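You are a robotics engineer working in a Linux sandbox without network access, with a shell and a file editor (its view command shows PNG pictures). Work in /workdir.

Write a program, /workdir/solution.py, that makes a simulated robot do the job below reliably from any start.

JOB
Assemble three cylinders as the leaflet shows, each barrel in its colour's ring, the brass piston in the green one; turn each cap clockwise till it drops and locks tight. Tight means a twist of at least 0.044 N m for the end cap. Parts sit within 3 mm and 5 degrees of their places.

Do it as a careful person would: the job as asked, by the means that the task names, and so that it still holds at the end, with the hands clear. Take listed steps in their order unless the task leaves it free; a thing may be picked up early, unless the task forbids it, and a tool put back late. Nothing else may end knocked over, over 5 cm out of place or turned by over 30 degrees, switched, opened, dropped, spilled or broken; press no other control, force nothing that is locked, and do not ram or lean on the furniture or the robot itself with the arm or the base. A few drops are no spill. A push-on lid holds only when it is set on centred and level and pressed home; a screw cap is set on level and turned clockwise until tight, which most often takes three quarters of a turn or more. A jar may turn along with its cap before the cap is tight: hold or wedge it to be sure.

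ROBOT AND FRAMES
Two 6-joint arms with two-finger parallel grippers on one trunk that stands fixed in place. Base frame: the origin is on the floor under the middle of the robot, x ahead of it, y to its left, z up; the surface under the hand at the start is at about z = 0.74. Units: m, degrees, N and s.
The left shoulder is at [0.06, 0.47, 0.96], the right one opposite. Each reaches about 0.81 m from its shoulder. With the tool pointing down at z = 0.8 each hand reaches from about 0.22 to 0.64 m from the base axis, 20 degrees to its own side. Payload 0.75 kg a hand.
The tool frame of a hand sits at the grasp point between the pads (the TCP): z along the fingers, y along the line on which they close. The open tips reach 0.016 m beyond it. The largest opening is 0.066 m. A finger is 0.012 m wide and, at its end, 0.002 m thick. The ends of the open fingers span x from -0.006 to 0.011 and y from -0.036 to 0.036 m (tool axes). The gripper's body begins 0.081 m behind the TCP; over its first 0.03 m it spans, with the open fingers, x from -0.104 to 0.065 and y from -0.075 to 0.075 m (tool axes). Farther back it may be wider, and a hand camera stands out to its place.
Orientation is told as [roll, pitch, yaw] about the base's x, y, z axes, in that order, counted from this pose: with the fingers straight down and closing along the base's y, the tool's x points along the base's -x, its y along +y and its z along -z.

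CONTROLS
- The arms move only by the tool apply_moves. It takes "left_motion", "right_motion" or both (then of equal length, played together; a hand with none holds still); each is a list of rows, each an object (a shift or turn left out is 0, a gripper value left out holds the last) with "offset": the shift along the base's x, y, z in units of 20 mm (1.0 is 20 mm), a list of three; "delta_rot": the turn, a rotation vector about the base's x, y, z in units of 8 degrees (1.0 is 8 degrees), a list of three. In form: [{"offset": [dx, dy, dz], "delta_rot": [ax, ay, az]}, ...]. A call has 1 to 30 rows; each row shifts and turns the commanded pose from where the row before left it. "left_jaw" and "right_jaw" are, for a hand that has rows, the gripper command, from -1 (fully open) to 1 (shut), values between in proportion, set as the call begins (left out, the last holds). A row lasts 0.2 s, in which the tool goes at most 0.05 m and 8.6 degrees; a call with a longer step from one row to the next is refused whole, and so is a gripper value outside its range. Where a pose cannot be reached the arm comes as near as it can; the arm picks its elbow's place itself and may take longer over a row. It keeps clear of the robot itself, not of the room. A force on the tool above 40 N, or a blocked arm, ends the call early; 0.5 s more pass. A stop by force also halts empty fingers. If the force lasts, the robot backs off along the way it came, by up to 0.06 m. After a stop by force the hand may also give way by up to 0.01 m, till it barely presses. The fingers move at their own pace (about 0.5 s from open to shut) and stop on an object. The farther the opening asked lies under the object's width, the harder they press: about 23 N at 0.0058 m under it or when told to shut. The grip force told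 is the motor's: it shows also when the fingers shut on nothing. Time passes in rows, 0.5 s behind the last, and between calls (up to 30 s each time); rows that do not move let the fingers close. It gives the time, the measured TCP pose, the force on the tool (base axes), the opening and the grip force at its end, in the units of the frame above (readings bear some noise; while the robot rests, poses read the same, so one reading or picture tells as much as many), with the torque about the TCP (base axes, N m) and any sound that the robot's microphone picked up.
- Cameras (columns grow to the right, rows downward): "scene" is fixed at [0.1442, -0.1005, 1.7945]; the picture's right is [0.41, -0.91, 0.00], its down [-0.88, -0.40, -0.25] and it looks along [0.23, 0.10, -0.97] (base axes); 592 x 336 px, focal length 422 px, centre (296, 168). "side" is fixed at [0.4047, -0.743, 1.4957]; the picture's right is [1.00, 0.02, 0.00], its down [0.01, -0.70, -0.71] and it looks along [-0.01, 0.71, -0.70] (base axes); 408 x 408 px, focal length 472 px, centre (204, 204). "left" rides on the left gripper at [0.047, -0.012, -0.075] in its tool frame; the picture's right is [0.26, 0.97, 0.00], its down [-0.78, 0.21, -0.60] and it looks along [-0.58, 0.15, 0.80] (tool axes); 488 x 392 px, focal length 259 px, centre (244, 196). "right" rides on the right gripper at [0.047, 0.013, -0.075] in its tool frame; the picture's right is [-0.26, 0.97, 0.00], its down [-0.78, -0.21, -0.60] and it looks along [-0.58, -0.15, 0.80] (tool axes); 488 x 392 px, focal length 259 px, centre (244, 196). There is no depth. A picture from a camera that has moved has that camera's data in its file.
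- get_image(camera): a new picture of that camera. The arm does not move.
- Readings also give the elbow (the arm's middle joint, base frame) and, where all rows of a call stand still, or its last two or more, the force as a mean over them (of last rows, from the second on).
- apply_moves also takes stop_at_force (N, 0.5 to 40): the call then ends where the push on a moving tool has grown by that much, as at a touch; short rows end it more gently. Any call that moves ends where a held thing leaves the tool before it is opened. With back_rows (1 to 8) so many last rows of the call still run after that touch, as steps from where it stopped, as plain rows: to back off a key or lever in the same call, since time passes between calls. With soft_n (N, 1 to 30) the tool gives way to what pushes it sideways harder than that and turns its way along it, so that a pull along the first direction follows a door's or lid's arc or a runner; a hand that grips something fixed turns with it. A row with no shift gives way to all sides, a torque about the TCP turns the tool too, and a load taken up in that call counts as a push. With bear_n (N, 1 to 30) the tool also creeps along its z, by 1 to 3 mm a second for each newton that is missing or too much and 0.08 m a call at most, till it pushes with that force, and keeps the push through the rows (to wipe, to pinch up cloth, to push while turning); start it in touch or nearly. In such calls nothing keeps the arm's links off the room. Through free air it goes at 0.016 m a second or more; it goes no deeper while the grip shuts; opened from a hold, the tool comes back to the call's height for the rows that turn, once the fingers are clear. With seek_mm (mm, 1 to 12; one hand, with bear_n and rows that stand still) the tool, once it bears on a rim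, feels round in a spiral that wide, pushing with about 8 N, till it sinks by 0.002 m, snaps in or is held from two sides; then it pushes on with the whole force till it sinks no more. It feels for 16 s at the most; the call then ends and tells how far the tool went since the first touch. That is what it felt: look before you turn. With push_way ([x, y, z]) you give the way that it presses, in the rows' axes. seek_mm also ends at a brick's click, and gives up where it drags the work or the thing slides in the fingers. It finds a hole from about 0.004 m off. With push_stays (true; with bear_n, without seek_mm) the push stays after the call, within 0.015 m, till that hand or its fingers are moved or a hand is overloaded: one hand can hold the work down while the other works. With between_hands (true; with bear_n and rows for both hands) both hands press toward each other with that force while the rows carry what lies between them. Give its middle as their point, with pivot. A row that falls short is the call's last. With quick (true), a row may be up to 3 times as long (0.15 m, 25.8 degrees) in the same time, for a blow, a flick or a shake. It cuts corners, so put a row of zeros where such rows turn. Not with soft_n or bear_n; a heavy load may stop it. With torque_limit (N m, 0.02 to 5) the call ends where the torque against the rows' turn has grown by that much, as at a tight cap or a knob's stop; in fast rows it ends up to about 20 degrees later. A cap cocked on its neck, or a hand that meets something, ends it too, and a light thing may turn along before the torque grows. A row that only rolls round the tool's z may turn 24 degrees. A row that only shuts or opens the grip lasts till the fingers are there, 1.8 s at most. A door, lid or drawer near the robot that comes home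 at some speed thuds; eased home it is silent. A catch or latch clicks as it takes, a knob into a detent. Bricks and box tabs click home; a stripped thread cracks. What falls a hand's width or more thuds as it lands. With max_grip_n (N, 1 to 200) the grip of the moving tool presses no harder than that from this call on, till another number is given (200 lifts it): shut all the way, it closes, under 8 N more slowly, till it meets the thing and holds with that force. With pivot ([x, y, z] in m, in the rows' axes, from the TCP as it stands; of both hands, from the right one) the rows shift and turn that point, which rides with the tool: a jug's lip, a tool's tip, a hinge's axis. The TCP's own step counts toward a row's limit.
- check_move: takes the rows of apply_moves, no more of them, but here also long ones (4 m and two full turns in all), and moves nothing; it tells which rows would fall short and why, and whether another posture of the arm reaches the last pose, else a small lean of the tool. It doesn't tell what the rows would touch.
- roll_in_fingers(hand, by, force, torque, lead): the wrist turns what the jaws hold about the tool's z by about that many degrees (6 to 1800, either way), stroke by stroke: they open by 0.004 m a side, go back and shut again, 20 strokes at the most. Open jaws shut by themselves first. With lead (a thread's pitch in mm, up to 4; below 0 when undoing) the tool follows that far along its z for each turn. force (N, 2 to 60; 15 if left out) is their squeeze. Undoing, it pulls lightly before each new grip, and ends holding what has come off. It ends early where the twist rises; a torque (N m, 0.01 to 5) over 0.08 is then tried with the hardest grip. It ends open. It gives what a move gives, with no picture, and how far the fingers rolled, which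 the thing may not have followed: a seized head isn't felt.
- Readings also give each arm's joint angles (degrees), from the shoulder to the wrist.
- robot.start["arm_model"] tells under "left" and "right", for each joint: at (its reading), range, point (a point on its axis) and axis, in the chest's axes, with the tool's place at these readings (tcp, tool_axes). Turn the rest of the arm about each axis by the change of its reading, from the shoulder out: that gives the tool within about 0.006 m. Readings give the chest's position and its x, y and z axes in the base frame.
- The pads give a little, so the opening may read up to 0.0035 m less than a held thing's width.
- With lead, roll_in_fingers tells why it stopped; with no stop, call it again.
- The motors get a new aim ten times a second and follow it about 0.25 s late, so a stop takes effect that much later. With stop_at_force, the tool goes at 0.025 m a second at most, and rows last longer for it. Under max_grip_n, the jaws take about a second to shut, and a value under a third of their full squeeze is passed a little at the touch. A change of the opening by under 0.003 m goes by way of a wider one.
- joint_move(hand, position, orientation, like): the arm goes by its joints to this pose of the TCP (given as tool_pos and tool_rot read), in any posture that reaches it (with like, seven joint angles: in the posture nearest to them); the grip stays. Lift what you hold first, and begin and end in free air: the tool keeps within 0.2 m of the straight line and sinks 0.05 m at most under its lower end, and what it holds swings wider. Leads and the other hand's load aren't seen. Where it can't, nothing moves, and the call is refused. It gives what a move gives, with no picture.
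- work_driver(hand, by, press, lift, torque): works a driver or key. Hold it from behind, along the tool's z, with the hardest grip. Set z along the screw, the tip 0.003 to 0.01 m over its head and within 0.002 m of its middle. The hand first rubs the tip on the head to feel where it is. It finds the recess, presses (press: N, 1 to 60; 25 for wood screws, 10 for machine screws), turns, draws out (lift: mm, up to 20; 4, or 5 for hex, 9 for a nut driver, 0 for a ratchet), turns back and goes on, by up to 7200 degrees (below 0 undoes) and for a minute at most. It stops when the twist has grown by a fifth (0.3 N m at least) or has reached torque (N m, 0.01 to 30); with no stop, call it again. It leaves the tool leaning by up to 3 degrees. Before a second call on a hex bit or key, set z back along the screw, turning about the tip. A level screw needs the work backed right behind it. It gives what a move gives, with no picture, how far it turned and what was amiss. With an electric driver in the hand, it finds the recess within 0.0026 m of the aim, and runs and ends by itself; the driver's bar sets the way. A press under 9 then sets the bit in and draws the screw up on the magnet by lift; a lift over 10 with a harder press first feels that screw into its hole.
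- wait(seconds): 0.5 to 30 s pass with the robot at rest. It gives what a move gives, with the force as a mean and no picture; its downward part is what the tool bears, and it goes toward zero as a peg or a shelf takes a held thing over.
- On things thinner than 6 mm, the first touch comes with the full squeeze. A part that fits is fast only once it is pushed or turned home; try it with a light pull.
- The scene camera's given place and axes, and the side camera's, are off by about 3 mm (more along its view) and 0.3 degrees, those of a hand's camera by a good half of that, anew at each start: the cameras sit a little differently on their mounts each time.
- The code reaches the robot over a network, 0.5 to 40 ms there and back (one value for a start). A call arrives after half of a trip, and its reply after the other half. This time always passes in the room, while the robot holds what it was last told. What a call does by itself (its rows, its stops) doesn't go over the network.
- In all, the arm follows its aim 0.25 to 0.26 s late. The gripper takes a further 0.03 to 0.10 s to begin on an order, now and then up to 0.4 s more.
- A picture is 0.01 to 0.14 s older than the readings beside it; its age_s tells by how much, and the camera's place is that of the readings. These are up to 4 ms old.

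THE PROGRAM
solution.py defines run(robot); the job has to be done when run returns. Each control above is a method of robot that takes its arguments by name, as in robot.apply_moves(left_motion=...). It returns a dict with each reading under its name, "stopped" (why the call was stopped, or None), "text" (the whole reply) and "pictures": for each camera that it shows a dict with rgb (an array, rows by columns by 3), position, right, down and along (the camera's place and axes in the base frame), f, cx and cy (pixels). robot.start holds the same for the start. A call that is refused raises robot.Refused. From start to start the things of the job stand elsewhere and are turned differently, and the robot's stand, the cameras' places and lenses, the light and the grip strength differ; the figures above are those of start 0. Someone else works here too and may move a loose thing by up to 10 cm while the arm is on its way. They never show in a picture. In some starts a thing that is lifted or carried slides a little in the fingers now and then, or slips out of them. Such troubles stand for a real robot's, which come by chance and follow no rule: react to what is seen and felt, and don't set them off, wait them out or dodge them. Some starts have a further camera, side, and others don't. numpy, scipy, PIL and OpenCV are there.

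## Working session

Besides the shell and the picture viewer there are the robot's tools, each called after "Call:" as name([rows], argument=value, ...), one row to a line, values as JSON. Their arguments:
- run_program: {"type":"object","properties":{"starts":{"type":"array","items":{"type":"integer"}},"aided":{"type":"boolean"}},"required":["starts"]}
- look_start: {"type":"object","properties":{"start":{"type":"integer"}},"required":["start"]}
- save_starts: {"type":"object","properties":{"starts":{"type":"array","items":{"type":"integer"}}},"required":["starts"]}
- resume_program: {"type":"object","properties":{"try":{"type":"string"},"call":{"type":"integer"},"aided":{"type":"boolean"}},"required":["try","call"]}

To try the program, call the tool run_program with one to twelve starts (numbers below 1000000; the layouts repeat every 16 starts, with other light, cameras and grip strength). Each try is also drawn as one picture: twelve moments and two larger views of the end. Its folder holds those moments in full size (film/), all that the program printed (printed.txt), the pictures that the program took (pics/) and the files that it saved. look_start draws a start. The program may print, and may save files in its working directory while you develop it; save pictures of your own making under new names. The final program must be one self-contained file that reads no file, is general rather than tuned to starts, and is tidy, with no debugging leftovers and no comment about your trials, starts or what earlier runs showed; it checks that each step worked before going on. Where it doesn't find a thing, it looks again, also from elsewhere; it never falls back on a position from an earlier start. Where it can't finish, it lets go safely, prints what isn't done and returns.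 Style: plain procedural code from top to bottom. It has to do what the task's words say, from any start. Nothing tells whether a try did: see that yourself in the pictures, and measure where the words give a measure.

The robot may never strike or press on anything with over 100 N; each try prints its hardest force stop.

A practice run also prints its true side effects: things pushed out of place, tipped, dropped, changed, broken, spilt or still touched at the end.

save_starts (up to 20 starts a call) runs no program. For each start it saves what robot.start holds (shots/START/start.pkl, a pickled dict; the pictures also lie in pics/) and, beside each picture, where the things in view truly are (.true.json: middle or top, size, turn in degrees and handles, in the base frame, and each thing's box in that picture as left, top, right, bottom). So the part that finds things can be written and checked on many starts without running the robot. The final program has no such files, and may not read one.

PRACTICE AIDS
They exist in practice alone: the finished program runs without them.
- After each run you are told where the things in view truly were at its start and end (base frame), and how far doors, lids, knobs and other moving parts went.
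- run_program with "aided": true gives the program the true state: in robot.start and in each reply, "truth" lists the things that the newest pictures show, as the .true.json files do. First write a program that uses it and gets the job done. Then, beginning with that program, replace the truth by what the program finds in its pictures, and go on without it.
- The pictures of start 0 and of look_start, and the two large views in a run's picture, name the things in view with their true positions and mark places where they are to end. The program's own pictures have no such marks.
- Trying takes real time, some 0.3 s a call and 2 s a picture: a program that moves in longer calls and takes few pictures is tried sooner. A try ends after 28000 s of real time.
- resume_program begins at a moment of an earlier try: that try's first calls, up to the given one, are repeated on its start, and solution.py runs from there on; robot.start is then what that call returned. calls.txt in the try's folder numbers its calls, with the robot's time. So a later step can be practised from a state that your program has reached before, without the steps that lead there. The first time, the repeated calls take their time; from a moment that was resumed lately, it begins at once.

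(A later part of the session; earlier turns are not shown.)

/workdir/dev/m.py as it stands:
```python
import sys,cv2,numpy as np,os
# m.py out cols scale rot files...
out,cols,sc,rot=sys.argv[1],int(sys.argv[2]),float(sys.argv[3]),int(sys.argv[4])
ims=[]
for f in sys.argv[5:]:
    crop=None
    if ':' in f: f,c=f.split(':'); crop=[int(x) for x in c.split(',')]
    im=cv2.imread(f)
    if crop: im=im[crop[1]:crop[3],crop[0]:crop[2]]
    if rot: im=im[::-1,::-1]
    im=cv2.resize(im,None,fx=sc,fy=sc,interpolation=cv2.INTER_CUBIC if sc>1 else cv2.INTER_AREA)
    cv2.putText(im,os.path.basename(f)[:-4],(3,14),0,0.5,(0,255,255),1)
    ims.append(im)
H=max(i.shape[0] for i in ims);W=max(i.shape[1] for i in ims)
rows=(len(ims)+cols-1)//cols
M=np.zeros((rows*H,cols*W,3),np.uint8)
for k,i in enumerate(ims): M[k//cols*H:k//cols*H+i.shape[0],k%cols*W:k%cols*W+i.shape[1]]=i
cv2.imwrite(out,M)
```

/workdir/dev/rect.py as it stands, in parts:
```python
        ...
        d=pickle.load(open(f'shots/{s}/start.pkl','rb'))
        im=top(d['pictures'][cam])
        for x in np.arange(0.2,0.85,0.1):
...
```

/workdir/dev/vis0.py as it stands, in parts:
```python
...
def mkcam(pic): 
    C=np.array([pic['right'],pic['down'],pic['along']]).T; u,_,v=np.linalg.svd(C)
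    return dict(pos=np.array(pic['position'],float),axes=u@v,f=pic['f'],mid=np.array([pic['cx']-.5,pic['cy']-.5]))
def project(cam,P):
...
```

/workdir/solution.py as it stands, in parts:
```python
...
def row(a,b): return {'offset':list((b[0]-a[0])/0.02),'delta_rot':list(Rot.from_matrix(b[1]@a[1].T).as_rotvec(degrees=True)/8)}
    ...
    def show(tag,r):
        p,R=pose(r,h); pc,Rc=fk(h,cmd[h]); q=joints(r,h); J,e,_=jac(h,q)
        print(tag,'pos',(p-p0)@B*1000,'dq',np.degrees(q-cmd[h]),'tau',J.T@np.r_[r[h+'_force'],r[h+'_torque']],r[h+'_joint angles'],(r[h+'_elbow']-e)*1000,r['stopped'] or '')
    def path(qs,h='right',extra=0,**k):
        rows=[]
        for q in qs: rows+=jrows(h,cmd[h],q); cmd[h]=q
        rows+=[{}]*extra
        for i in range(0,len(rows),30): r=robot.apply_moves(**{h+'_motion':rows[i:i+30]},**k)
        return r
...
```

```bash
mkdir -p /workdir/lib /workdir/exp; cd /workdir
cat > lib/a_kin.py <<'E'
"""Assembles three cylinders in the jig: barrels, then pistons, then springs, then bayonet caps.

Poses are 4 x 4 matrices in the base frame, lengths are metres and joint angles radians.
"""
import itertools

import cv2
import numpy as np
from scipy.spatial.transform import Rotation

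MM = 0.001
DEG = np.pi / 180
TABLE = 0.74
HANDS = ("left", "right")


# ---------------------------------------------------------------- poses

def frame(place=(0, 0, 0), axes=np.eye(3)):
    pose = np.eye(4)
    pose[:3, :3], pose[:3, 3] = axes, place
    return pose


def rot_y(angle):
    c, s = np.cos(angle), np.sin(angle)
    return np.array([[c, 0, s], [0, 1, 0], [-s, 0, c]])


def rot_z(angle):
    c, s = np.cos(angle), np.sin(angle)
    return np.array([[c, -s, 0], [s, c, 0], [0, 0, 1]])


def invert(pose):
    return frame(-pose[:3, 3] @ pose[:3, :3], pose[:3, :3].T)


def carry(pose, points):
    """Points given in the pose's own frame, told in the frame outside it."""
    return np.asarray(points) @ pose[:3, :3].T + pose[:3, 3]


def raised(pose, height):
    return frame((0, 0, height)) @ pose


def nudged(pose, step):
    """The pose shifted by step[:3] and turned on the spot by the rotation vector step[3:]."""
    return frame(pose[:3, 3] + step[:3], Rotation.from_rotvec(step[3:]).as_matrix() @ pose[:3, :3])


def step_between(a, b):
    turn = Rotation.from_matrix(b[:3, :3] @ a[:3, :3].T).as_rotvec()
    return np.concatenate([b[:3, 3] - a[:3, 3], turn])


def length(vectors):
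    return np.linalg.norm(vectors, axis=-1)


def lean(pose):
    """Angle between the pose's z axis and the vertical."""
    return np.arccos(np.clip(pose[2, 2], -1, 1))


def grid(*axes):
    return np.stack(np.meshgrid(*axes, indexing="ij"), -1).reshape(-1, len(axes))


# ---------------------------------------------------------------- arm model

SHOULDER = {"left": np.array([0.06, 0.47, 0.96]), "right": np.array([0.06, -0.47, 0.96])}
UPPER_ARM, FOREARM, WRIST, ELBOW_CRANK = 0.30585, 0.3, 0.1997, 11.227 * DEG
JOINT_SIGNS = {"left": np.array([-1, 1, 1, -1, 1, -1]), "right": np.ones(6)}
JOINT_LOW = np.array([-120, -70, 30, -120, 14, -170]) * DEG
JOINT_HIGH = np.array([120, 66, 160, 120, 120, 170]) * DEG
# Spread of the arm's errors: joint offsets, sag per metre of lever, shift of the stand.
ERROR_SPREAD = np.r_[np.array([1.5, 1, 1, 3, 2, 3]) * DEG, np.array([0.01, 1, 2, 6, 6, 0.01]) * DEG,
                     8 * MM, 8 * MM, 5 * MM]


def forward(hand, q):
    """Tool pose for the joints waist, shoulder, elbow, forearm roll, wrist pitch and wrist roll."""
    forearm = rot_z(q[0]) @ rot_y(q[1] + q[2])
    axes = forearm @ rot_z(q[3]) @ rot_y(q[4]) @ rot_z(q[5])
    upper = rot_z(q[0]) @ rot_y(q[1] + ELBOW_CRANK)
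    return frame(SHOULDER[hand] + UPPER_ARM * upper[:, 2] + FOREARM * forearm[:, 2] + WRIST * axes[:, 2], axes)


def inverse(hand, pose):
    """Joints for a tool pose; beyond reach, those of the stretched arm."""
    wrist = pose[:3, 3] - WRIST * pose[:3, 2] - SHOULDER[hand]
    bend = np.arccos(np.clip((wrist @ wrist - UPPER_ARM ** 2 - FOREARM ** 2) / (2 * UPPER_ARM * FOREARM), -1, 1))
    waist = np.arctan2(wrist[1], wrist[0])
    upper = (np.arctan2(np.hypot(*wrist[:2]), wrist[2])
             - np.arctan2(FOREARM * np.sin(bend), UPPER_ARM + FOREARM * np.cos(bend)))
    rest = (rot_z(waist) @ rot_y(upper + bend)).T @ pose[:3, :3]
    return np.array([waist, upper - ELBOW_CRANK, bend + ELBOW_CRANK, np.arctan2(rest[1, 2], rest[0, 2]),
                     np.arccos(np.clip(rest[2, 2], -1, 1)), np.arctan2(rest[2, 1], -rest[2, 0])])


def jacobian(q, point=(0, 0, 0)):
    """Shift of a point of the tool, and turn of the tool, for a unit turn of each joint."""
    waist = rot_z(q[0])
    forearm = waist @ rot_y(q[1] + q[2])
    rolled = forearm @ rot_z(q[3])
    tool = rolled @ rot_y(q[4]) @ rot_z(q[5])
    elbow = UPPER_ARM * (waist @ rot_y(q[1] + ELBOW_CRANK))[:, 2]
    wrist = elbow + FOREARM * forearm[:, 2]
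    axes = np.array([waist[:, 2], waist[:, 1], waist[:, 1], forearm[:, 2], rolled[:, 1], tool[:, 2]])
    pivots = np.array([np.zeros(3), np.zeros(3), elbow, wrist, wrist, wrist])
    return np.vstack([np.cross(axes, wrist + WRIST * tool[:, 2] + tool @ point - pivots).T, axes.T])


def joint_error(arm, q):
    return arm["errors"][:6] - arm["errors"][6:12] * jacobian(q)[2]


def true_pose(arm, q=None):
    """Where the tool truly is when its joints read q (by default, as they read now)."""
    q = arm["q"] if q is None else q
    return frame(arm["errors"][12:]) @ forward(arm["hand"], q + joint_error(arm, q))


def joints_for(arm, pose):
    """The joint readings at which the tool truly has this pose."""
    q = inverse(arm["hand"], frame(-arm["errors"][12:]) @ pose)
    return q - joint_error(arm, q - arm["errors"][:6])


def in_range(q):
    return bool(np.all((q > JOINT_LOW) & (q < JOINT_HIGH)))
E
cat > lib/b_move.py <<'E'


# ---------------------------------------------------------------- motion

# Half the dead band that friction gives each joint, and the joints' stiffness in N m per radian.
PLAY = np.array([0.2, 0.7, 0.38, 0.2, 0.15, 0.15]) * DEG
STIFFNESS = np.array([80, 80, 80, 20, 20, 10])
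FULL_OPENING = 66 * MM
PINCH = np.array([4.2, 0, 12]) * MM


def new_arm(robot, hand):
    arm = {"robot": robot, "hand": hand, "errors": np.zeros(len(ERROR_SPREAD)), "sightings": [],
           "side": np.zeros(6), "lag": np.zeros(6)}
    take_readings(arm, robot.start)
    arm["aim"] = arm["command"] = arm["q"]
    arm["mount"] = invert(forward(hand, arm["q"])) @ camera_pose(robot.start["pictures"][hand])
    return arm


def take_readings(arm, reply):
    """Notes a reply's readings; the tool pose and the joint angles are merged into one set of joints."""
    hand = arm["hand"]
    axes = Rotation.from_euler("xyz", reply[hand + "_tool_rot"], degrees=True).as_matrix() @ rot_y(np.pi)
    q = np.radians(np.delete(reply[hand + "_joint angles"], 2)) * JOINT_SIGNS[hand]
    weight = np.repeat([DEG / MM, 1], 3)
    miss = step_between(forward(hand, q), frame(reply[hand + "_tool_pos"], axes)) * weight
    system = np.vstack([jacobian(q) * weight[:, None], np.eye(6)])
    arm["q"] = q + np.linalg.lstsq(system, np.r_[miss, np.zeros(6)], rcond=None)[0]
    arm["opening"] = reply[hand + "_grip_width"]
    arm["reply"] = reply


def hold_here(arm):
    """Commands the pose that the arm has, so that its command is known again after a stop."""
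    arm["aim"], arm["side"] = arm["q"], np.zeros(6)
    arm["command"] = arm["q"] + arm["lag"]
    pose = forward(arm["hand"], arm["command"])
    angles = Rotation.from_matrix(pose[:3, :3] @ rot_y(np.pi)).as_euler("xyz", degrees=True)
    take_readings(arm, arm["robot"].joint_move(
        hand=arm["hand"], position=pose[:3, 3].tolist(), orientation=angles.tolist(),
        like=list(arm["reply"][arm["hand"] + "_joint angles"])))


def send(arm, rows, **options):
    """Plays the rows; False if the robot stopped them."""
    for first in range(0, len(rows), 30):
        reply = arm["robot"].apply_moves(**{arm["hand"] + "_motion": rows[first:first + 30]}, **options)
        take_readings(arm, reply)
        if reply["stopped"]:
            hold_here(arm)
            return False
    return True


def rows_between(hand, start, end):
    """Rows that lead evenly from one set of joints to another."""
    count = 1
    while True:
        poses = [forward(hand, q) for q in np.linspace(start, end, count + 1)]
        steps = np.array([step_between(a, b) for a, b in zip(poses, poses[1:])])
        excess = max(length(steps[:, :3]).max() / 0.04, length(steps[:, 3:]).max() / (8.4 * DEG))
        if excess <= 1:
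            return [{"offset": (s[:3] / 0.02).tolist(), "delta_rot": (s[3:] / (8 * DEG)).tolist()} for s in steps]
        count = int(np.ceil(count * excess))


def drive(arm, path, rest=2, push=0.0, **options):
    """Follows a list of joint readings, allowing for friction, while bearing down with push newtons."""
    rows = []
    for q, force in zip(path, np.broadcast_to(push, len(path))):
        arm["side"] = np.clip(arm["side"] + (q - arm["aim"]) / (0.02 * DEG), -1, 1)
        command = q + arm["lag"] + arm["side"] * PLAY - force * jacobian(q, PINCH)[2] / STIFFNESS
        rows += rows_between(arm["hand"], arm["command"], command)
        arm["aim"], arm["command"] = q, command
    return send(arm, rows + [{}] * rest, **options)


def note_lag(arm):
    """In free air: learns by how much the joints trail their command."""
    arm["lag"] = np.clip(arm["command"] - arm["side"] * PLAY - arm["q"], -5 * DEG, 5 * DEG)
    arm["aim"] = arm["q"]


def glide(arm, goal, pace=10 * MM, **options):
    """Moves the tool in a straight line, by pace in each row."""
    start = true_pose(arm, arm["aim"])
    step = step_between(start, goal)
    count = int(max(length(step[:3]) / pace, length(step[3:]) / (7 * DEG))) + 1
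    return drive(arm, [joints_for(arm, nudged(start, step * (i + 1) / count)) for i in range(count)], **options)


def settle(arm, goal, across=0.6 * MM, upward=1.2 * MM, point=PINCH, tries=8):
    """In free air: trims the joints till a point of the tool is where the goal pose has it.

    The big joints move in jerks, so the last millimetre is left to the wrist.
    """
    wanted = joints_for(arm, goal)
    weight = np.array([1, 1, 0.3, 0.02, 0.02, 0.02])
    for _ in range(tries):
        note_lag(arm)
        pose = true_pose(arm)
        miss = np.r_[carry(goal, point) - carry(pose, point), step_between(pose, goal)[3:]]
        if length(miss[:2]) < across and abs(miss[2]) < upward and length(miss[3:]) < DEG + across / WRIST:
            return True
        step = wanted - arm["q"]
        free = np.array([abs(step[0]) > 0.18 * DEG, abs(miss[2]) > upward, abs(step[2]) > 0.7 * DEG, 1, 1, 1], bool)
        free[1] |= free[2]
        system = jacobian(arm["q"], point) * free * weight[:, None]
        if not drive(arm, [arm["q"] + np.linalg.lstsq(system, miss * weight, rcond=None)[0]], rest=1):
            break
    return False


def set_jaws(arm, opening, force=200, rows=4):
    jaw = float(np.clip(1 - 2 * opening / FULL_OPENING, -1, 1))
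    return send(arm, [{}] * rows, max_grip_n=force, **{arm["hand"] + "_jaw": jaw})
E
cat > lib/c_see.py <<'E'


# ---------------------------------------------------------------- shapes

def circle(radius, z, y=0.0, count=None):
    """Points of a level circle, each followed by its tangent."""
    angle = np.linspace(0, 2 * np.pi, count or int(np.clip(radius * 4, 12, 64)), endpoint=False)
    c, s = np.cos(angle), np.sin(angle)
    return np.column_stack([radius * c * MM, (y + radius * s) * MM, np.full_like(c, z * MM), -s, c, 0 * c])


def segment(start, end, count):
    way = np.subtract(end, start)
    points = start + (np.arange(count)[:, None] + 0.5) / count * way
    return np.hstack([points * MM, np.tile(way / length(way), (count, 1))])


def make_shape(edges, tubes=(), walls=()):
    """A shape from millimetres: its edges, the solid tubes (y, outer, inner, bottom, top) that hide
    what lies behind them, and the round walls (radius, bottom, top) whose outlines show."""
    return {"edges": np.vstack(edges), "tubes": np.reshape(tubes, (-1, 5)) * MM, "walls": list(walls)}


def barrel_shape(bore):
    rims = [(20, 0), (20, 25), (12.5, 22), (bore, 22)]
    return make_shape([circle(*rim) for rim in rims],
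                      [(0, 20, 17.3, 0, 25), (0, 12.5, bore, 0, 22), (0, 20, -1, 0, 3)], [(20, 0, 25)])


def piston_shape(disc):
    rims = [(disc, 0), (disc, 4.5), (4, 22), (1.5, 22)]
    return make_shape([circle(*rim) for rim in rims], [(0, disc, -1, 0, 4.5), (0, 4, -1, 0, 22)],
                      [(disc, 0, 4.5), (4, 4.5, 22)])


def jig_shape():
    edges, tubes = [], []
    for y in (-81, 0, 81):
        edges += [circle(27.2, 7.8, y), circle(27.2, 0, y), circle(20.7, 6.45, y), circle(20.7, 0, y)]
        tubes += [(y, 27.2, 22.05, -1, 7.8), (y, 27.2, 20.7, -1, 6.45)]
    for side in (-1, 1):
        edges += [segment((40 * side, -126, 0), (40 * side, 126, 0), 50),
                  segment((-40, 126 * side, 0), (40, 126 * side, 0), 16)]
    return make_shape(edges, tubes)


SHAPES = {
    "jig": jig_shape(),
    "yellow barrel": barrel_shape(10.5), "green barrel": barrel_shape(8.5), "white barrel": barrel_shape(10.5),
    "red piston": piston_shape(10), "brass piston": piston_shape(8),
    "cap": make_shape([circle(20, 4), circle(20, 8), circle(4.75, 8)], [(0, 20, 4.75, 4, 8)]),
}
PLATE = 14.6 * MM
RING_PITCH = 81 * MM
# One finger in the tool frame, in millimetres, with y counted outward from its pad.
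FINGER_EDGES = [((0, 0, 16.6), (5, 0, 16.1), 10), ((-1.3, 0.1, 14.8), (-21, 5.64, -40), 40),
                ((9.9, 4.15, 12), (16.2, 18.8, -20), 30)]
FINGER_CORNERS = np.array([(9.5, 0, 16.3), (-1.2, 0, 16.6), (9.5, 2.6, 16.3), (-1.2, 2.6, 16.6), (-21, 5.6, -40),
                           (18.8, 6, -37), (19.5, 26.6, -37), (-21, 27, -40), (-28, 6, -60), (-28, 30, -60)])
KNUCKLE_CORNERS = np.array([(18.8, 6, -36), (19.5, 27, -36), (27, 5.5, -45), (27, 27, -44), (-28, 6, -60),
                            (-28, 30, -60), (27, 5.5, -62), (27, 30, -62)])


def on_finger(points, side, opening):
    return (np.asarray(points) + (0, opening / 2 / MM, 0)) * (1, side, 1)


def outline(shape, eye):
    """The edges of a shape and the outlines of its walls, seen from a place in its own frame."""
    pieces = [shape["edges"]]
    for radius, bottom, top in shape["walls"]:
        if length(eye[:2]) > 1.5 * radius * MM:
            for side in (-1, 1):
                angle = np.arctan2(eye[1], eye[0]) + side * np.arccos(radius * MM / length(eye[:2]))
                x, y = radius * np.cos(angle), radius * np.sin(angle)
                count = int((top - bottom) * length(eye[:2]) / length(eye) / 1.5) + 1
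                pieces.append(segment((x, y, bottom), (x, y, top), count))
    return np.vstack(pieces)


def hidden(points, eye, tubes):
    """Which points lie behind one of the tubes, seen from the eye."""
    skin = 0.12 * MM
    ray = eye - points
    rise = np.where(abs(ray[:, 2]) < 1e-9, 1e-9, ray[:, 2])
    a = (ray[:, :2] ** 2).sum(1) + 1e-15
    behind = np.zeros(len(points), bool)
    for y, outer, inner, bottom, top in tubes:
        start = points[:, :2] - (0, y)
        b, c = (start * ray[:, :2]).sum(1), (start ** 2).sum(1)
        enter, leave = np.sort(np.clip((np.array([[bottom + skin], [top - skin]]) - points[:, 2]) / rise, 0, 1), 0)
        nearest, first, last = (a * t * t + 2 * b * t + c for t in (np.clip(-b / a, enter, leave), enter, leave))
        behind |= (leave > enter) & (nearest < (outer - skin) ** 2) & (np.sqrt(np.maximum(first, last)) > inner + skin)
    return behind


# ---------------------------------------------------------------- pictures

def camera_pose(picture):
    axes = np.column_stack([picture["right"], picture["down"], picture["along"]])
    return frame(picture["position"], Rotation.from_matrix(axes).as_matrix())


def make_view(picture, camera):
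    image = cv2.GaussianBlur(picture["rgb"].astype(np.float32), (0, 0), 0.6)
    clear = np.zeros(image.shape[:2], np.float32)
    clear[4:-4, 4:-4] = 1
    return {"image": image, "clear": clear, "camera": camera, "f": picture["f"],
            "middle": np.array([picture["cx"], picture["cy"]]) - 0.5}


def project(view, points):
    local = carry(invert(view["camera"]), points)
    return local[..., :2] / np.maximum(local[..., 2:], 2 * MM) * view["f"] + view["middle"]


def sample(image, pixels):
    """The image's values at pixel places of any array shape; zero outside it."""
    flat = pixels.reshape(-1, 2).astype(np.float32)
    padded = np.vstack([flat, np.zeros((1024 - len(flat) % 1024, 2), np.float32)]).reshape(-1, 1024, 2)
    values = cv2.remap(image, padded, None, cv2.INTER_LINEAR).reshape((-1,) + image.shape[2:])
    return values[:len(flat)].reshape(pixels.shape[:-1] + image.shape[2:])


def hand_view(arm):
    """A new picture from the hand, with the fingers masked out."""
    picture = arm["robot"].get_image(camera=arm["hand"])["pictures"][arm["hand"]]
    tool = true_pose(arm)
    view = dict(make_view(picture, tool @ arm["mount"]), tool=tool, q=arm["q"])
    for side, corners in itertools.product((-1, 1), (FINGER_CORNERS, KNUCKLE_CORNERS)):
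        pixels = project(view, carry(tool, on_finger(corners, side, arm["opening"]) * MM))
        hull = cv2.convexHull(np.round(pixels).astype(np.int32))
        cv2.fillConvexPoly(view["clear"], hull, 0)
        cv2.polylines(view["clear"], [hull], True, 0, 7)
    return view


def visible_edges(view, shape, pose, blockers=()):
    """The outline points that a view should show: in the base frame, in pixels, and their normals."""
    eye = view["camera"][:3, 3]
    edges = outline(shape, carry(invert(pose), eye))
    points = carry(pose, edges[:, :3])
    pixels = project(view, points)
    along = project(view, carry(pose, edges[:, :3] + 0.1 * MM * edges[:, 3:])) - pixels
    normals = along[:, ::-1] * (1, -1) / (length(along)[:, None] + 1e-12)
    shown = sample(view["clear"], pixels) > 0.99
    for other, place in [(shape, pose), *blockers]:
        shown &= ~hidden(carry(invert(place), points), carry(invert(place), eye), other["tubes"])
    return points[shown], pixels[shown], normals[shown]


def edge_map(view):
    """Strength of the picture's edges, from 0 to 1, times the cosine and sine of their doubled angle."""
    if "edges" not in view:
        dx, dy = (cv2.Sobel(view["image"], cv2.CV_32F, *order, scale=1 / 8) for order in ((1, 0), (0, 1)))
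        doubled = np.dstack([(dx * dx - dy * dy).sum(2), 2 * (dx * dy).sum(2)])
        strength = np.sqrt(length(doubled))[..., None] + 1e-6
        view["edges"] = (doubled / (strength * (strength + 6))).astype(np.float32)
    return view["edges"]


def edge_match(view, pixels, normals):
    """How well the picture's edges agree with these, from -1 to 1 at each pixel."""
    doubled = np.stack([normals[..., 0] ** 2 - normals[..., 1] ** 2, 2 * normals[..., 0] * normals[..., 1]], -1)
    return (sample(edge_map(view), pixels) * doubled).sum(-1) * sample(view["clear"], pixels)


def sweep(view, shape, pose, reach, blockers=()):
    """The pose, shifted on the level by up to reach, at which the shape's outline matches best."""
    points, _, normals = visible_edges(view, shape, pose, blockers)
    pitch = 1.5 * length(pose[:3, 3] - view["camera"][:3, 3]) / view["f"]
    steps = np.arange(-int(reach / pitch), int(reach / pitch) + 1) * pitch
    shifts = grid(steps, steps, [0])
    score = edge_match(view, project(view, points + shifts[:, None]), normals).sum(1)
    return frame(shifts[np.argmax(score - length(shifts))]) @ pose


def edges_near(view, pixels, normals, reach):
    """For each pixel, the distance along its normal to the likeliest edge within reach, or nan."""
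    steps = np.arange(-reach - 1, reach + 1.01, 0.5)
    line = pixels[:, None] + steps[:, None] * normals[:, None]
    aside = (normals[:, ::-1] * (1, -1))[:, None]
    profile = sum(sample(view["image"], line + k * aside) for k in (-1, 0, 1)) / 3
    slope = length(profile[:, 2:] - profile[:, :-2])
    before, here, after = slope[:, :-2], slope[:, 1:-1], slope[:, 2:]
    peak = (here > before) & (here >= after) & (here > 4) & (sample(view["clear"], line[:, 2:-2]) > 0.5)
    offsets = steps[2:-2] + 0.25 * (before - after) / np.minimum(before - 2 * here + after, -1e-6)
    merit = peak * here * np.exp(-0.5 * (steps[2:-2] / (0.6 * reach)) ** 2)
    return np.where(peak.any(1), offsets[np.arange(len(pixels)), merit.argmax(1)], np.nan)


def pixel_slopes(view, points, normals, pivot):
    """Movement of each point along its normal in the picture, for a shift and a turn about the pivot."""
    local = carry(invert(view["camera"]), points)
    depth = local[:, 2:]
    way = np.hstack([normals, -(normals * local[:, :2]).sum(1, keepdims=True) / depth]) * view["f"] / depth
    way = way @ view["camera"][:3, :3].T
    return np.hstack([way, np.cross(points - pivot, way)])


def fit_shape(view, shape, pose, spread, blockers=(), reaches=(4, 3, 2, 2)):
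    """Fits a pose to the picture's edges; spread tells how far it may shift (mm) and turn (degrees).

    Gives the pose, the share of the outline that was found, and the information matrix of the fit.
    """
    prior = np.diag(1 / (np.array(spread) * np.repeat([MM, DEG], 3)) ** 2)
    total, share, information = np.zeros(6), 0.0, np.zeros((6, 6))
    for reach in reaches:
        current = nudged(pose, total)
        points, pixels, normals = visible_edges(view, shape, current, blockers)
        if len(points) < 12:
            return pose, 0.0, np.zeros((6, 6))
        offsets = edges_near(view, pixels, normals, reach)
        found = np.isfinite(offsets)
        slopes = pixel_slopes(view, points[found], normals[found], current[:3, 3])
        target = offsets[found] + slopes @ total
        for scale in np.linspace(reach / 2, reach / 5, 6):
            weight = 1 / (1 + ((target - slopes @ total) / scale) ** 2)
            information = slopes.T @ (slopes * weight[:, None])
            total = np.linalg.solve(information + prior, slopes.T @ (weight * target))
        share = np.sum(abs(target - slopes @ total) < 0.7) / len(points)
    return nudged(pose, total), share, information


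# ---------------------------------------------------------------- calibration

def calibrate_camera(arm):
    """Finds how the camera sits on its mount from the edges of the open fingers."""
    edges = [segment(on_finger(start, side, arm["opening"]), on_finger(end, side, arm["opening"]), count)
             for side in (-1, 1) for start, end, count in FINGER_EDGES]
    picture = arm["robot"].get_image(camera=arm["hand"])["pictures"][arm["hand"]]
    view = make_view(picture, arm["mount"])
    points, _, normals = visible_edges(view, make_shape(edges), frame())
    shifts = grid(*[np.arange(-5, 5.1, 0.5) * MM] * 3)
    score = edge_match(view, project(view, points[::3] + shifts[:, None]), normals[::3]).sum(1)
    fingers, share, _ = fit_shape(view, make_shape(edges), frame(shifts[score.argmax()]), (2, 2, 2, 0.02, 0.02, 0.02))
    if share > 0.6:
        arm["mount"] = invert(fingers) @ arm["mount"]
    return share > 0.6


def learn_errors(arm, view, jig, seen, information):
    """Refits the arm's errors to all its sightings of the jig; the newest count most."""
    tool = jig @ invert(seen) @ view["tool"]
    to_jig = np.eye(6)
    to_jig[:3, 3:] = np.cross(jig[:3, 3] - tool[:3, 3], np.eye(3))
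    scatter = np.linalg.inv(to_jig.T @ information @ to_jig + np.eye(6))
    arm["sightings"].append((view["q"], tool, scatter + np.diag(np.repeat([0.7 * MM, 0.25 * DEG], 3) ** 2)))
    for _ in range(2):
        normal, pull = np.diag(ERROR_SPREAD ** -2.0), -arm["errors"] / ERROR_SPREAD ** 2
        for q, pose, spread in arm["sightings"][-40:]:
            joints = jacobian(q + joint_error(arm, q))
            slopes = np.hstack([joints, -joints * jacobian(q)[2], np.eye(6)[:, :3]])
            weighted = slopes.T @ np.linalg.inv(spread)
            normal += weighted @ slopes
            pull += weighted @ step_between(true_pose(arm, q), pose)
        arm["errors"] = arm["errors"] + np.linalg.solve(normal, pull)


def colour_map(view, colour):
    """How much each pixel looks like the colour, from 0 to 1."""
    if colour not in view:
        r, g, b = np.log(view["image"] + 8).transpose(2, 0, 1)
        margins = {
            "green": lambda: np.minimum(g - r - 0.15, g - b) / 0.25,
            "yellow": lambda: np.minimum((g - b - 0.25) / 0.4, np.minimum(0.45 - (r - g), 0.25 - (g - r)) / 0.12),
        }
        view[colour] = np.clip(margins[colour](), 0, 1) * view["clear"]
    return view[colour]


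def find_jig(view):
    """The jig's pose, from a green and a yellow ring one pitch apart, or None."""
    cell = 2 * MM
    places = grid(np.arange(0.15, 0.85, cell), np.arange(-0.5, 0.5, cell), [TABLE + PLATE + 7 * MM])
    pixels = project(view, places).reshape(-1, round(1 / cell), 2)
    radius = length(grid(*[np.arange(-18, 19) * cell / MM] * 2)).reshape(37, 37)
    zones = [(radius > 21) & (radius < 27), radius < 15, (radius > 32) & (radius < 36)]
    kernel = sum(sign * zone / zone.sum() for sign, zone in zip((1, -1, -1), zones))
    green, yellow = (cv2.filter2D(sample(colour_map(view, colour), pixels), -1, kernel).ravel()
                     for colour in ("green", "yellow"))
    middle = places[green.argmax()]
    yellow *= abs(length(places - middle) - RING_PITCH) < 8 * MM
    if min(green.max(), yellow.max()) < 0.35:
        return None
    way = places[yellow.argmax()] - middle
    return frame((*middle[:2], TABLE + PLATE), rot_z(np.arctan2(-way[0], way[1])))
E
cat > dev/devwrap.py <<'E'


# ================================================================ development only
import pickle as _pk, time as _time, traceback as _tb
np.set_printoptions(precision=2, suppress=True, linewidth=200)
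_LOG = []
_NOTES = []
_TRUTH = {}
_OUT = []


def dbg(*a):
    _OUT.append(f"[{len(_LOG)}] " + " ".join(f"{x:.2f}" if isinstance(x, (float, np.floating)) else str(x) for x in a))


def note(tag, **k):
    _NOTES.append(dict(k, tag=tag, call=len(_LOG)))


def slim(view):
    return {k: view[k] for k in ("camera", "tool", "q", "f", "middle") if k in view}


class _Proxy:
    def __init__(s, r):
        s._r = r; s.start = r.start; s.Refused = r.Refused
        _TRUTH["last"] = r.start.get("truth")

    def __getattr__(s, n):
        f = getattr(s._r, n)

        def g(**k):
            try:
                r = f(**k)
            except s._r.Refused as e:
                _LOG.append((n, k, str(e))); dbg("REFUSED", n, e); raise
            c = dict(r)
            c["pictures"] = {a: {x: y for x, y in p.items() if x != "rgb"} for a, p in (r.get("pictures") or {}).items()}
            _LOG.append((n, k, c))
            if r.get("truth"): _TRUTH["last"] = r["truth"]
            if r.get("stopped"): dbg("STOPPED", r["stopped"])
            if r.get("sound"): dbg("SOUND", r["sound"])
            return r
        return g


_run = run


def run(robot):
    t = _time.time()
    try:
        _run(_Proxy(robot))
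    except Exception:
        dbg(_tb.format_exc()); print(_tb.format_exc()[-600:])
    finally:
        _pk.dump(dict(start=robot.start, log=_LOG, notes=_NOTES), open("log.pkl", "wb"))
        open("dbg.txt", "w").write("\n".join(_OUT) + "\n")
        print("calls", len(_LOG), "real", round(_time.time() - t), "cpu", round(_time.process_time()))
E
cat > build.py <<'E'
import sys,glob,re
# build.py [exp/file.py | dev | final] [out]
mode=sys.argv[1]; out=sys.argv[2] if len(sys.argv)>2 else 'solution.py'
src=''.join(open(f).read() for f in sorted(glob.glob('/workdir/lib/*.py')))
if mode=='final': src=''.join(l for l in src.splitlines(True) if not l.rstrip().endswith('#D'))
else:
    if mode!='dev': src+='\n\n'+open(mode).read()
    src+=open('/workdir/dev/devwrap.py').read()
compile(src,out,'exec'); open(out,'w').write(src)
E
cat > exp/e1.py <<'E'
def grip_axes(yaw, tilt, flipped):
    return rot_z(yaw) @ rot_y(np.pi - tilt) @ rot_z(np.pi * flipped)
def azim(arm,p): d=np.asarray(p)[:2]-SHOULDER[arm['hand']][:2]; return np.arctan2(d[1],d[0])
def at(arm,p,off,tilt,fl):
    R=grip_axes(azim(arm,p)+off*DEG,tilt*DEG,fl); return frame(np.asarray(p)-R@PINCH,R)
def swing(arm,goal):
    a,b=arm['aim'],joints_for(arm,goal); za,zb=true_pose(arm,a)[2,3],goal[2,3]
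    n=len(rows_between(arm['hand'],a,b)); path=[]
    for t in np.arange(1,n+1)/n:
        P=true_pose(arm,a+(b-a)*t); P[2,3]=za+(zb-za)*t; path.append(joints_for(arm,P))
    ok=drive(arm,path); note_lag(arm); return ok
def sight(arm,jig,first=False):
    v=hand_view(arm); g=find_jig(v) if first else jig
    if g is None: dbg('no jig'); return
    g=sweep(v,SHAPES['jig'],g,8*MM)
    seen,share,info=fit_shape(v,SHAPES['jig'],g,(20,20,20,5,5,5),reaches=(8,6,4,3,2,2))
    dbg(arm['hand'],'sight',share,step_between(jig,seen)/np.repeat([MM,DEG],3))
    if share>.5: learn_errors(arm,v,jig,seen,info)
def setup(robot,hands=HANDS):
    arms={h:new_arm(robot,h) for h in HANDS}
    for h,a in arms.items():
        q=a['q']; t=a['reply']['time_s']; hold_here(a); dbg('hold',(a['q']-q)/DEG,a['reply']['time_s']-t,a['reply']['text'][:200].split('time_s')[0]); note_lag(a)
        swing(a,frame((0.3,SHOULDER[h][1],1.02),grip_axes(0,0,0)))
    r=robot.get_image(camera='scene'); pic=r['pictures']['scene']; truth=list(r['truth'])
    for t in robot.get_image(camera='side')['truth']:
        if not any(t['centre']==u['centre'] for u in truth): truth.append(t)
    jig=find_jig(make_view(pic,camera_pose(pic))); dbg('jig',jig[:3,3]*1000,jig[1,0]/DEG)
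    for h in hands:
        a=arms[h]; s=1 if h=='right' else -1
        for i,(d,off,tilt,fl) in enumerate([((-.1,-.06,.16),-25,5,0),((-.04,-.08,.09),10,15,0),((-.05,-.06,.07),-50,25,0),((0,-.04,.13),-40,35,1),((0,-.06,.07),-25,25,1)]):
            g=at(a,jig[:3,3]+np.array(d)*(1,s,1),off*s,tilt,fl)
            if not in_range(joints_for(a,g)): dbg('skip',i); continue
            swing(a,g)
            if i==0:
                m=a['mount']; dbg('cam',calibrate_camera(a),step_between(m,a['mount'])*1000)
            sight(a,jig,i<2)
        dbg('errors',a['errors'][:12]/DEG,a['errors'][12:]*1000)
        glide(a,raised(true_pose(a),.08),pace=.03)
        if h!=hands[-1]: swing(a,at(a,(0.35,SHOULDER[h][1]*.8,.95),-25*s,20,1))
    return arms,jig,truth
E
cat exp/e1.py > exp/e1run.py; cat >> exp/e1run.py <<'E'
def run(robot):
    arms,jig,truth=setup(robot)
    for h in ('right','left'):
        a=arms[h]; s=1 if h=='right' else -1
        for t in truth:
            if not any(k in t['name'] for k in('barrel','piston','spring','end cap')): continue
            c=np.array(t['centre'])
            if (c[1]>0)!=(h=='left') or c[0]>jig[0,3]+.09: continue
            top=c+[0,0,t['size'][2]/2]
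            for fl,off,tilt,dz in((1,-25,28,.05),(1,-25,28,.014),(0,0,28,.03),(0,0,20,.014)):
                g=at(a,top+[0,0,dz],off*s,tilt,fl)
                if not in_range(joints_for(a,g)): continue
                if dz>.02:
                    glide(a,raised(true_pose(a),.87-true_pose(a)[2,3]),pace=.03); swing(a,raised(g,.87-g[2,3]))
                n=len(_LOG); glide(a,g); e0=(carry(true_pose(a),PINCH)-carry(g,PINCH))*1000
                ok=settle(a,g,across=.3*MM,upward=1*MM)
                dbg('settle',ok,len(_LOG)-n,e0,step_between(g,true_pose(a))/np.repeat([MM,DEG],3),a['lag']/DEG)
                v=hand_view(a); note('part',name=t['name'],c=c,view=slim(v),hand=h,opening=a['opening'],fl=fl,dz=dz,t=t)
        glide(a,raised(true_pose(a),.1),pace=.03); swing(a,at(a,(0.35,SHOULDER[h][1]*.8,.95),-25*s,20,0))
E
python3 build.py exp/e1run.py
```

```text
(no output)
```

Call:
run_program(starts=[0,5], aided=true)

```text
start 0: the program ran to its end; ended at 435 s after 356 calls; force stops 0; side effects: none; picture: runs/007_start0/film.png
truly, at the start (base frame, m): wide-bore barrel middle [0.414, 0.263, 0.752], turned 66.0 degrees; large piston middle [0.331, -0.089, 0.751], turned -131.0 degrees; coil spring middle [0.522, -0.215, 0.748], turned 28.0 degrees; narrow-bore barrel middle [0.373, 0.155, 0.752], turned 6.0 degrees; small piston middle [0.389, -0.115, 0.751], turned -68.0 degrees; coil spring middle [0.65, -0.359, 0.748], turned 99.0 degrees; wide-bore barrel middle [0.388, 0.06, 0.752], turned 67.0 degrees; large piston middle [0.544, -0.128, 0.751], turned 85.0 degrees; coil spring middle [0.563, -0.186, 0.748], turned -47.0 degrees; end cap middle [0.398, -0.223, 0.764], turned -102.0 degrees; end cap middle [0.386, -0.28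, 0.764], turned -67.0 degrees; end cap middle [0.374, -0.337, 0.764], turned -32.0 degrees; red tape gun middle [0.459, 0.419, 0.769], turned 10.0 degrees; cap stand middle [0.386, -0.28, 0.752], turned -102.0 degrees
truly, at the end (base frame, m): wide-bore barrel middle [0.414, 0.263, 0.752], turned 66.0 degrees; large piston middle [0.331, -0.089, 0.751], turned -131.0 degrees; coil spring middle [0.522, -0.215, 0.748], turned 28.0 degrees; narrow-bore barrel middle [0.373, 0.155, 0.752], turned 6.0 degrees; small piston middle [0.389, -0.115, 0.751], turned -68.0 degrees; coil spring middle [0.65, -0.359, 0.748], turned 99.0 degrees; wide-bore barrel middle [0.388, 0.06, 0.752], turned 67.0 degrees; large piston middle [0.544, -0.128, 0.751], turned 85.0 degrees; coil spring middle [0.563, -0.186, 0.748], turned -47.0 degrees; end cap middle [0.398, -0.223, 0.764], turned -102.0 degrees; end cap middle [0.386, -0.28, 0.764], turned -67.0 degrees; end cap middle [0.374, -0.337, 0.764], turned -32.0 degrees; red tape gun middle [0.459, 0.419, 0.769], turned 10.0 degrees; cap stand middle [0.386, -0.28, 0.752], turned -102.0 degrees; small parts tray middle [0.52, -0.325, 0.744], turned -90.0 degrees; black lead middle [0.378, -0.575, 0.743]
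truly, parts that move: brown carton back bottom flap turns from 90 (shut) to 0 (open) degrees: 0 at the start, 0 to 0 on the way, 0 at the end; brown carton right wall turns from 90 (shut) to 0 (open) degrees: 2 at the start, 2 to 2 on the way, 2 at the end; brown carton back wall turns from 90 (shut) to 0 (open) degrees: 178 at the start, 178 to 178 on the way, 178 at the end
calls 356 real 153 cpu 3

start 5: the program ran to its end; ended at 8 s after 6 calls; force stops 0; side effects: none; picture: runs/007_start5/film.png
truly, at the start (base frame, m): wide-bore barrel middle [0.343, 0.224, 0.752], turned -179.0 degrees; large piston middle [0.312, 0.042, 0.751], turned -76.0 degrees; coil spring middle [0.258, 0.035, 0.748], turned -170.0 degrees; narrow-bore barrel middle [0.268, -0.063, 0.752], turned 143.0 degrees; small piston middle [0.349, -0.025, 0.751], turned 125.0 degrees; coil spring middle [0.247, -0.256, 0.748], turned 125.0 degrees; wide-bore barrel middle [0.288, 0.156, 0.752], turned 125.0 degrees; large piston middle [0.467, 0.199, 0.751], turned -134.0 degrees; coil spring middle [0.296, -0.28, 0.748], turned -106.0 degrees; end cap middle [0.377, -0.173, 0.764], turned -101.0 degrees; end cap middle [0.366, -0.23, 0.764], turned -66.0 degrees; end cap middle [0.355, -0.287, 0.764], turned -31.0 degrees; cap stand middle [0.366, -0.23, 0.752], turned -101.0 degrees; small parts tray middle [0.47, -0.225, 0.744], turned -90.0 degrees
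truly, at the end (base frame, m): wide-bore barrel middle [0.343, 0.224, 0.752], turned -179.0 degrees; large piston middle [0.312, 0.042, 0.751], turned -76.0 degrees; coil spring middle [0.258, 0.035, 0.748], turned -170.0 degrees; narrow-bore barrel middle [0.268, -0.063, 0.752], turned 143.0 degrees; small piston middle [0.349, -0.025, 0.751], turned 125.0 degrees; coil spring middle [0.247, -0.256, 0.748], turned 125.0 degrees; wide-bore barrel middle [0.288, 0.156, 0.752], turned 125.0 degrees; large piston middle [0.467, 0.199, 0.751], turned -134.0 degrees; coil spring middle [0.296, -0.28, 0.748], turned -106.0 degrees; end cap middle [0.366, -0.23, 0.764], turned -66.0 degrees; end cap middle [0.355, -0.287, 0.764], turned -31.0 degrees; black lead middle [0.328, -0.475, 0.743]; red tape gun middle [0.409, 0.519, 0.769], turned 10.0 degrees; black plug middle [0.455, -0.451, 0.746], turned -90.0 degrees; black plug middle [0.455, -0.499, 0.746], turned -90.0 degrees; blue lead middle [0.328, -0.625, 0.743]
truly, parts that move: brown carton right wall turns from 90 (shut) to 0 (open) degrees: 2 at the start, 2 to 2 on the way, 2 at the end
Traceback (most recent call last):
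  File "solution.py", line 651, in run
    _run(_Proxy(robot))
    ~~~~^^^^^^^^^^^^^^^
  File "solution.py", line 581, in run
    arms,jig,truth=setup(robot)
                   ~~~~~^^^^^^^
  File "solution.py", line 566, in setup
    jig=find_jig(make_view(pic,camera_pose(pic))); dbg('jig',jig[:3,3]*1000,jig[1,0]/DEG)
                                                             ~~~^^^^^^
TypeError: 'NoneType' object is not subscriptable

calls 6 real 3 cpu 0
```

```bash
cd /workdir; cat runs/007_start0/dbg.txt | cut -c1-190; ls runs/007_start5/pics; python3 dev/m.py v/a.png 1 2.5 0 runs/007_start5/pics/005_scene.png
```

```text
[1] hold [ 0.02  0.48  0.11 -0.01  0.14  0.01] 0.80 
[3] hold [-0.01  0.39  0.07  0.08 -0.05  0.  ] 4.40 
[6] jig [466.  -78.  754.6] -0.00
[8] cam True [ 2.39 -2.12 -0.67 -0.02  0.04 -0.01]
[9] left sight 0.82 [  8.67 -10.28  -3.62   0.6   -3.    -2.35]
[11] left sight 0.85 [ 1.51 -0.19  2.2  -0.26  0.02  0.19]
[13] left sight 0.75 [ 2.2   2.89 -0.72  0.34 -0.41  0.17]
[15] left sight 0.87 [-2.42  0.32 -1.75 -0.21  0.39  0.07]
[17] left sight 0.85 [-0.11 -0.18  0.47  0.15  0.18  0.14]
[17] errors [ 0.23 -0.4   0.42 -2.29  1.32 -2.1   0.   -0.51 -0.21  1.87  1.16 -0.  ] [3.83 5.55 2.46]
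[21] cam True [-1.05  2.22  3.   -0.01 -0.01  0.06]
[22] no jig
[24] right sight 0.95 [ 1.53 -1.18 -6.41 -1.42 -0.39  2.96]
[26] right sight 0.91 [ 1.54 -2.18  0.11 -0.17 -0.23 -0.25]
[28] right sight 0.90 [-0.82  0.41 -1.57  0.3   0.19  0.1 ]
[30] right sight 0.83 [ 0.    0.13  0.27  0.12  0.2  -0.  ]
[30] errors [-0.18  0.01  0.16  0.77 -0.75  2.36  0.   -0.38 -0.48  0.93  2.92  0.  ] [-6.91 -0.54  2.86]
[42] settle False 9 [ 0.79 -0.   -1.33] [ 1.52  0.6   2.09  0.45 -0.11  0.01] [ 0.19 -1.02 -0.68 -1.11  0.01  1.2 ]
[52] settle False 9 [1.14 2.72 1.5 ] [-0.33  2.08  1.58  0.24  0.15  0.56] [ 0.03 -1.01 -0.49 -0.78 -0.61  0.62]
[62] settle False 9 [ 1.08  2.1  -0.19] [-0.92 -0.42 -0.03 -0.08  0.36 -0.26] [ 0.01 -0.99 -0.47  0.51 -0.12 -0.54]
[74] settle False 9 [ 0.49 -0.35  0.18] [-0.1  -0.05 -2.61  0.41 -0.07 -0.05] [-0.05 -0.96 -1.08  0.21  0.13 -0.22]
[84] settle False 9 [2.55 0.29 0.46] [-0.76 -1.28 -0.64 -0.5  -0.34  0.11] [-0.17 -1.35 -0.31  0.09  0.04 -0.23]
[89] settle True 2 [ 0.88 -0.11  0.45] [ 0.17 -0.24 -0.46  0.15  0.05 -0.24] [-0.07 -1.28 -0.54  0.37  0.07 -0.93]
[95] settle True 5 [-1.2   0.02 -0.46] [ 0.11  0.12 -0.66  0.02  0.28  0.01] [-0.01 -1.46 -0.26 -0.22 -0.3   0.13]
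[107] settle False 9 [-0.78 -0.63 -2.05] [-0.98 -2.1  -2.22  0.06  0.13 -0.18] [-0.03 -1.15 -0.71  0.4   0.08 -0.58]
[117] settle False 9 [1.13 2.13 0.53] [-0.67  1.12 -0.8  -0.5   0.36 -0.01] [-0.19 -1.32 -0.15  0.46 -0.21 -0.67]
[129] settle False 9 [-0.14 -0.67 -2.42] [-1.8  -0.35 -1.11 -0.23  0.23  0.13] [-0.14 -1.15 -0.49  0.91  0.09 -1.1 ]
[139] settle False 9 [-1.76  0.04 -1.29] [ 0.72  0.14 -0.5  -0.54  0.07  0.06] [ 0.09 -1.29  0.04 -0.13 -0.43  0.17]
[151] settle False 9 [-0.12  0.98  1.49] [-0.64  0.34  0.08  0.67  0.02 -0.29] [-0.01 -1.43 -0.72  0.52 -0.01 -0.32]
[158] settle True 6 [0.16 1.17 2.44] [ 0.14  0.01 -0.62 -0.44  0.04 -0.37] [-0.17 -1.46 -0.24  0.34 -0.09 -0.44]
[170] settle False 9 [ 0.9  -0.05  3.1 ] [-0.31 -0.32 -0.11 -0.1  -0.12 -0.  ] [-0.11 -1.48 -0.52 -0.23 -0.65  0.36]
[173] settle True 2 [2.32 1.4  2.13] [-0.13  0.06  0.39 -0.12  0.23  0.01] [-0.11 -1.42 -0.22 -0.2  -0.49  0.22]
[185] settle False 9 [-1.52 -0.97 -2.1 ] [ 0.31  0.45 -2.03  0.17 -0.27  0.21] [-0.1  -0.84 -0.44 -0.17 -0.02  0.09]
[195] settle False 9 [-0.21  0.17 -1.33] [ 0.72 -0.83  1.49 -0.17 -0.08 -0.36] [-0.08 -1.08 -0.33  0.76  0.23 -0.66]
[197] settle True 1 [-0.14  0.19  0.58] [-0.04  0.1   0.58  0.43  0.46 -0.44] [ 0.14 -1.02 -0.22 -0.8  -0.07  0.39]
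[209] settle False 9 [-2.55 -0.93 -3.3 ] [-1.02 -0.73 -3.24 -0.12  0.1   0.26] [ 0.05 -0.61 -0.62  0.63 -0.12 -1.03]
[219] settle False 9 [-0.76 -0.19 -1.71] [ 1.64  0.31  3.19 -0.05 -0.13 -0.19] [ 0.08 -1.02 -0.29 -0.98  0.04  0.94]
[229] settle False 9 [1.14 0.2  2.14] [-1.01 -1.3  -3.08 -0.23  0.15 -0.22] [ 0.06 -0.79 -0.46  0.33 -0.03 -0.25]
[241] settle False 9 [-1.74  1.24 -3.75] [-0.72 -2.19 -1.93 -0.48  0.13 -0.36] [ 0.02 -0.5  -0.58  0.19  0.36 -0.35]
[251] settle False 9 [ 0.51 -1.23 -1.22] [ 0.95  1.87  3.    0.46 -0.18  0.07] [ 0.04 -0.91 -0.46  0.15 -0.01 -0.06]
[265] settle False 9 [ 0.72 -0.08  0.27] [ 1.03 -0.22 -1.17  0.19 -0.29 -0.76] [-0.08 -0.42 -0.8   1.48 -0.21 -1.31]
[275] settle False 9 [-0.8  -1.86 -2.27] [-1.22  0.38 -1.9  -0.13  0.32  0.91] [ 0.07 -0.97 -0.75 -0.78 -0.08  0.57]
[285] settle False 9 [ 2.56 -1.81  2.96] [-0.18 -0.15  0.94 -0.08  0.02  0.14] [-0.11 -0.86 -0.74  0.16 -0.35 -0.53]
[297] settle False 9 [-0.28 -0.72 -0.38] [-0.64  1.17 -1.33 -0.23  0.13  0.22] [-0.06 -0.89 -0.72 -0.88  0.04  0.55]
[306] settle True 8 [-1.77 -1.26 -0.67] [ 0.13 -0.12 -0.17  0.45  0.05  0.23] [ 0.05 -1.14 -0.35  0.96 -0.52 -0.77]
[316] settle False 9 [2.03 0.21 2.39] [-1.47  1.81 -0.98  0.19 -0.2  -0.01] [ 0.01 -0.82 -0.93 -0.17  0.35 -0.24]
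[328] settle False 9 [-1.36  0.16  1.02] [ 0.63  0.59 -0.2   0.45  0.36  0.01] [-0.13 -0.81 -0.61  0.23 -0.15  0.12]
[338] settle False 9 [-0.33 -0.42 -0.81] [-1.08  0.61 -0.28  0.23  0.09  0.06] [-0.   -1.13 -0.69 -0.23 -0.05  0.32]
[350] settle False 9 [2.22 0.54 0.81] [ 0.52 -0.38  0.37 -0.01 -0.42 -0.12] [-0.12 -0.95 -0.79  0.84 -0.49 -1.03]
[353] settle True 2 [ 1.63 -0.89  0.87] [-0.17 -0.11  0.32 -0.03  0.17  0.19] [-0.13 -0.93 -0.71  0.52 -0.18 -0.43]
000_left.json
000_left.png
000_right.json
000_right.png
000_scene.json
000_scene.png
000_side.json
000_side.png
006_scene.json
006_scene.png
007_side.json
007_side.png[ WARN:0@0.010] global loadsave.cpp:275 findDecoder imread_('runs/007_start5/pics/005_scene.png'): can't open/read file: check file path/integrity
Traceback (most recent call last):
  File "/workdir/dev/m.py", line 11, in <module>
    im=cv2.resize(im,None,fx=sc,fy=sc,interpolation=cv2.INTER_CUBIC if sc>1 else cv2.INTER_AREA)
cv2.error: OpenCV(4.12.0) /io/opencv/modules/imgproc/src/resize.cpp:4208: error: (-215:Assertion failed) !ssize.empty() in function 'resize'
```

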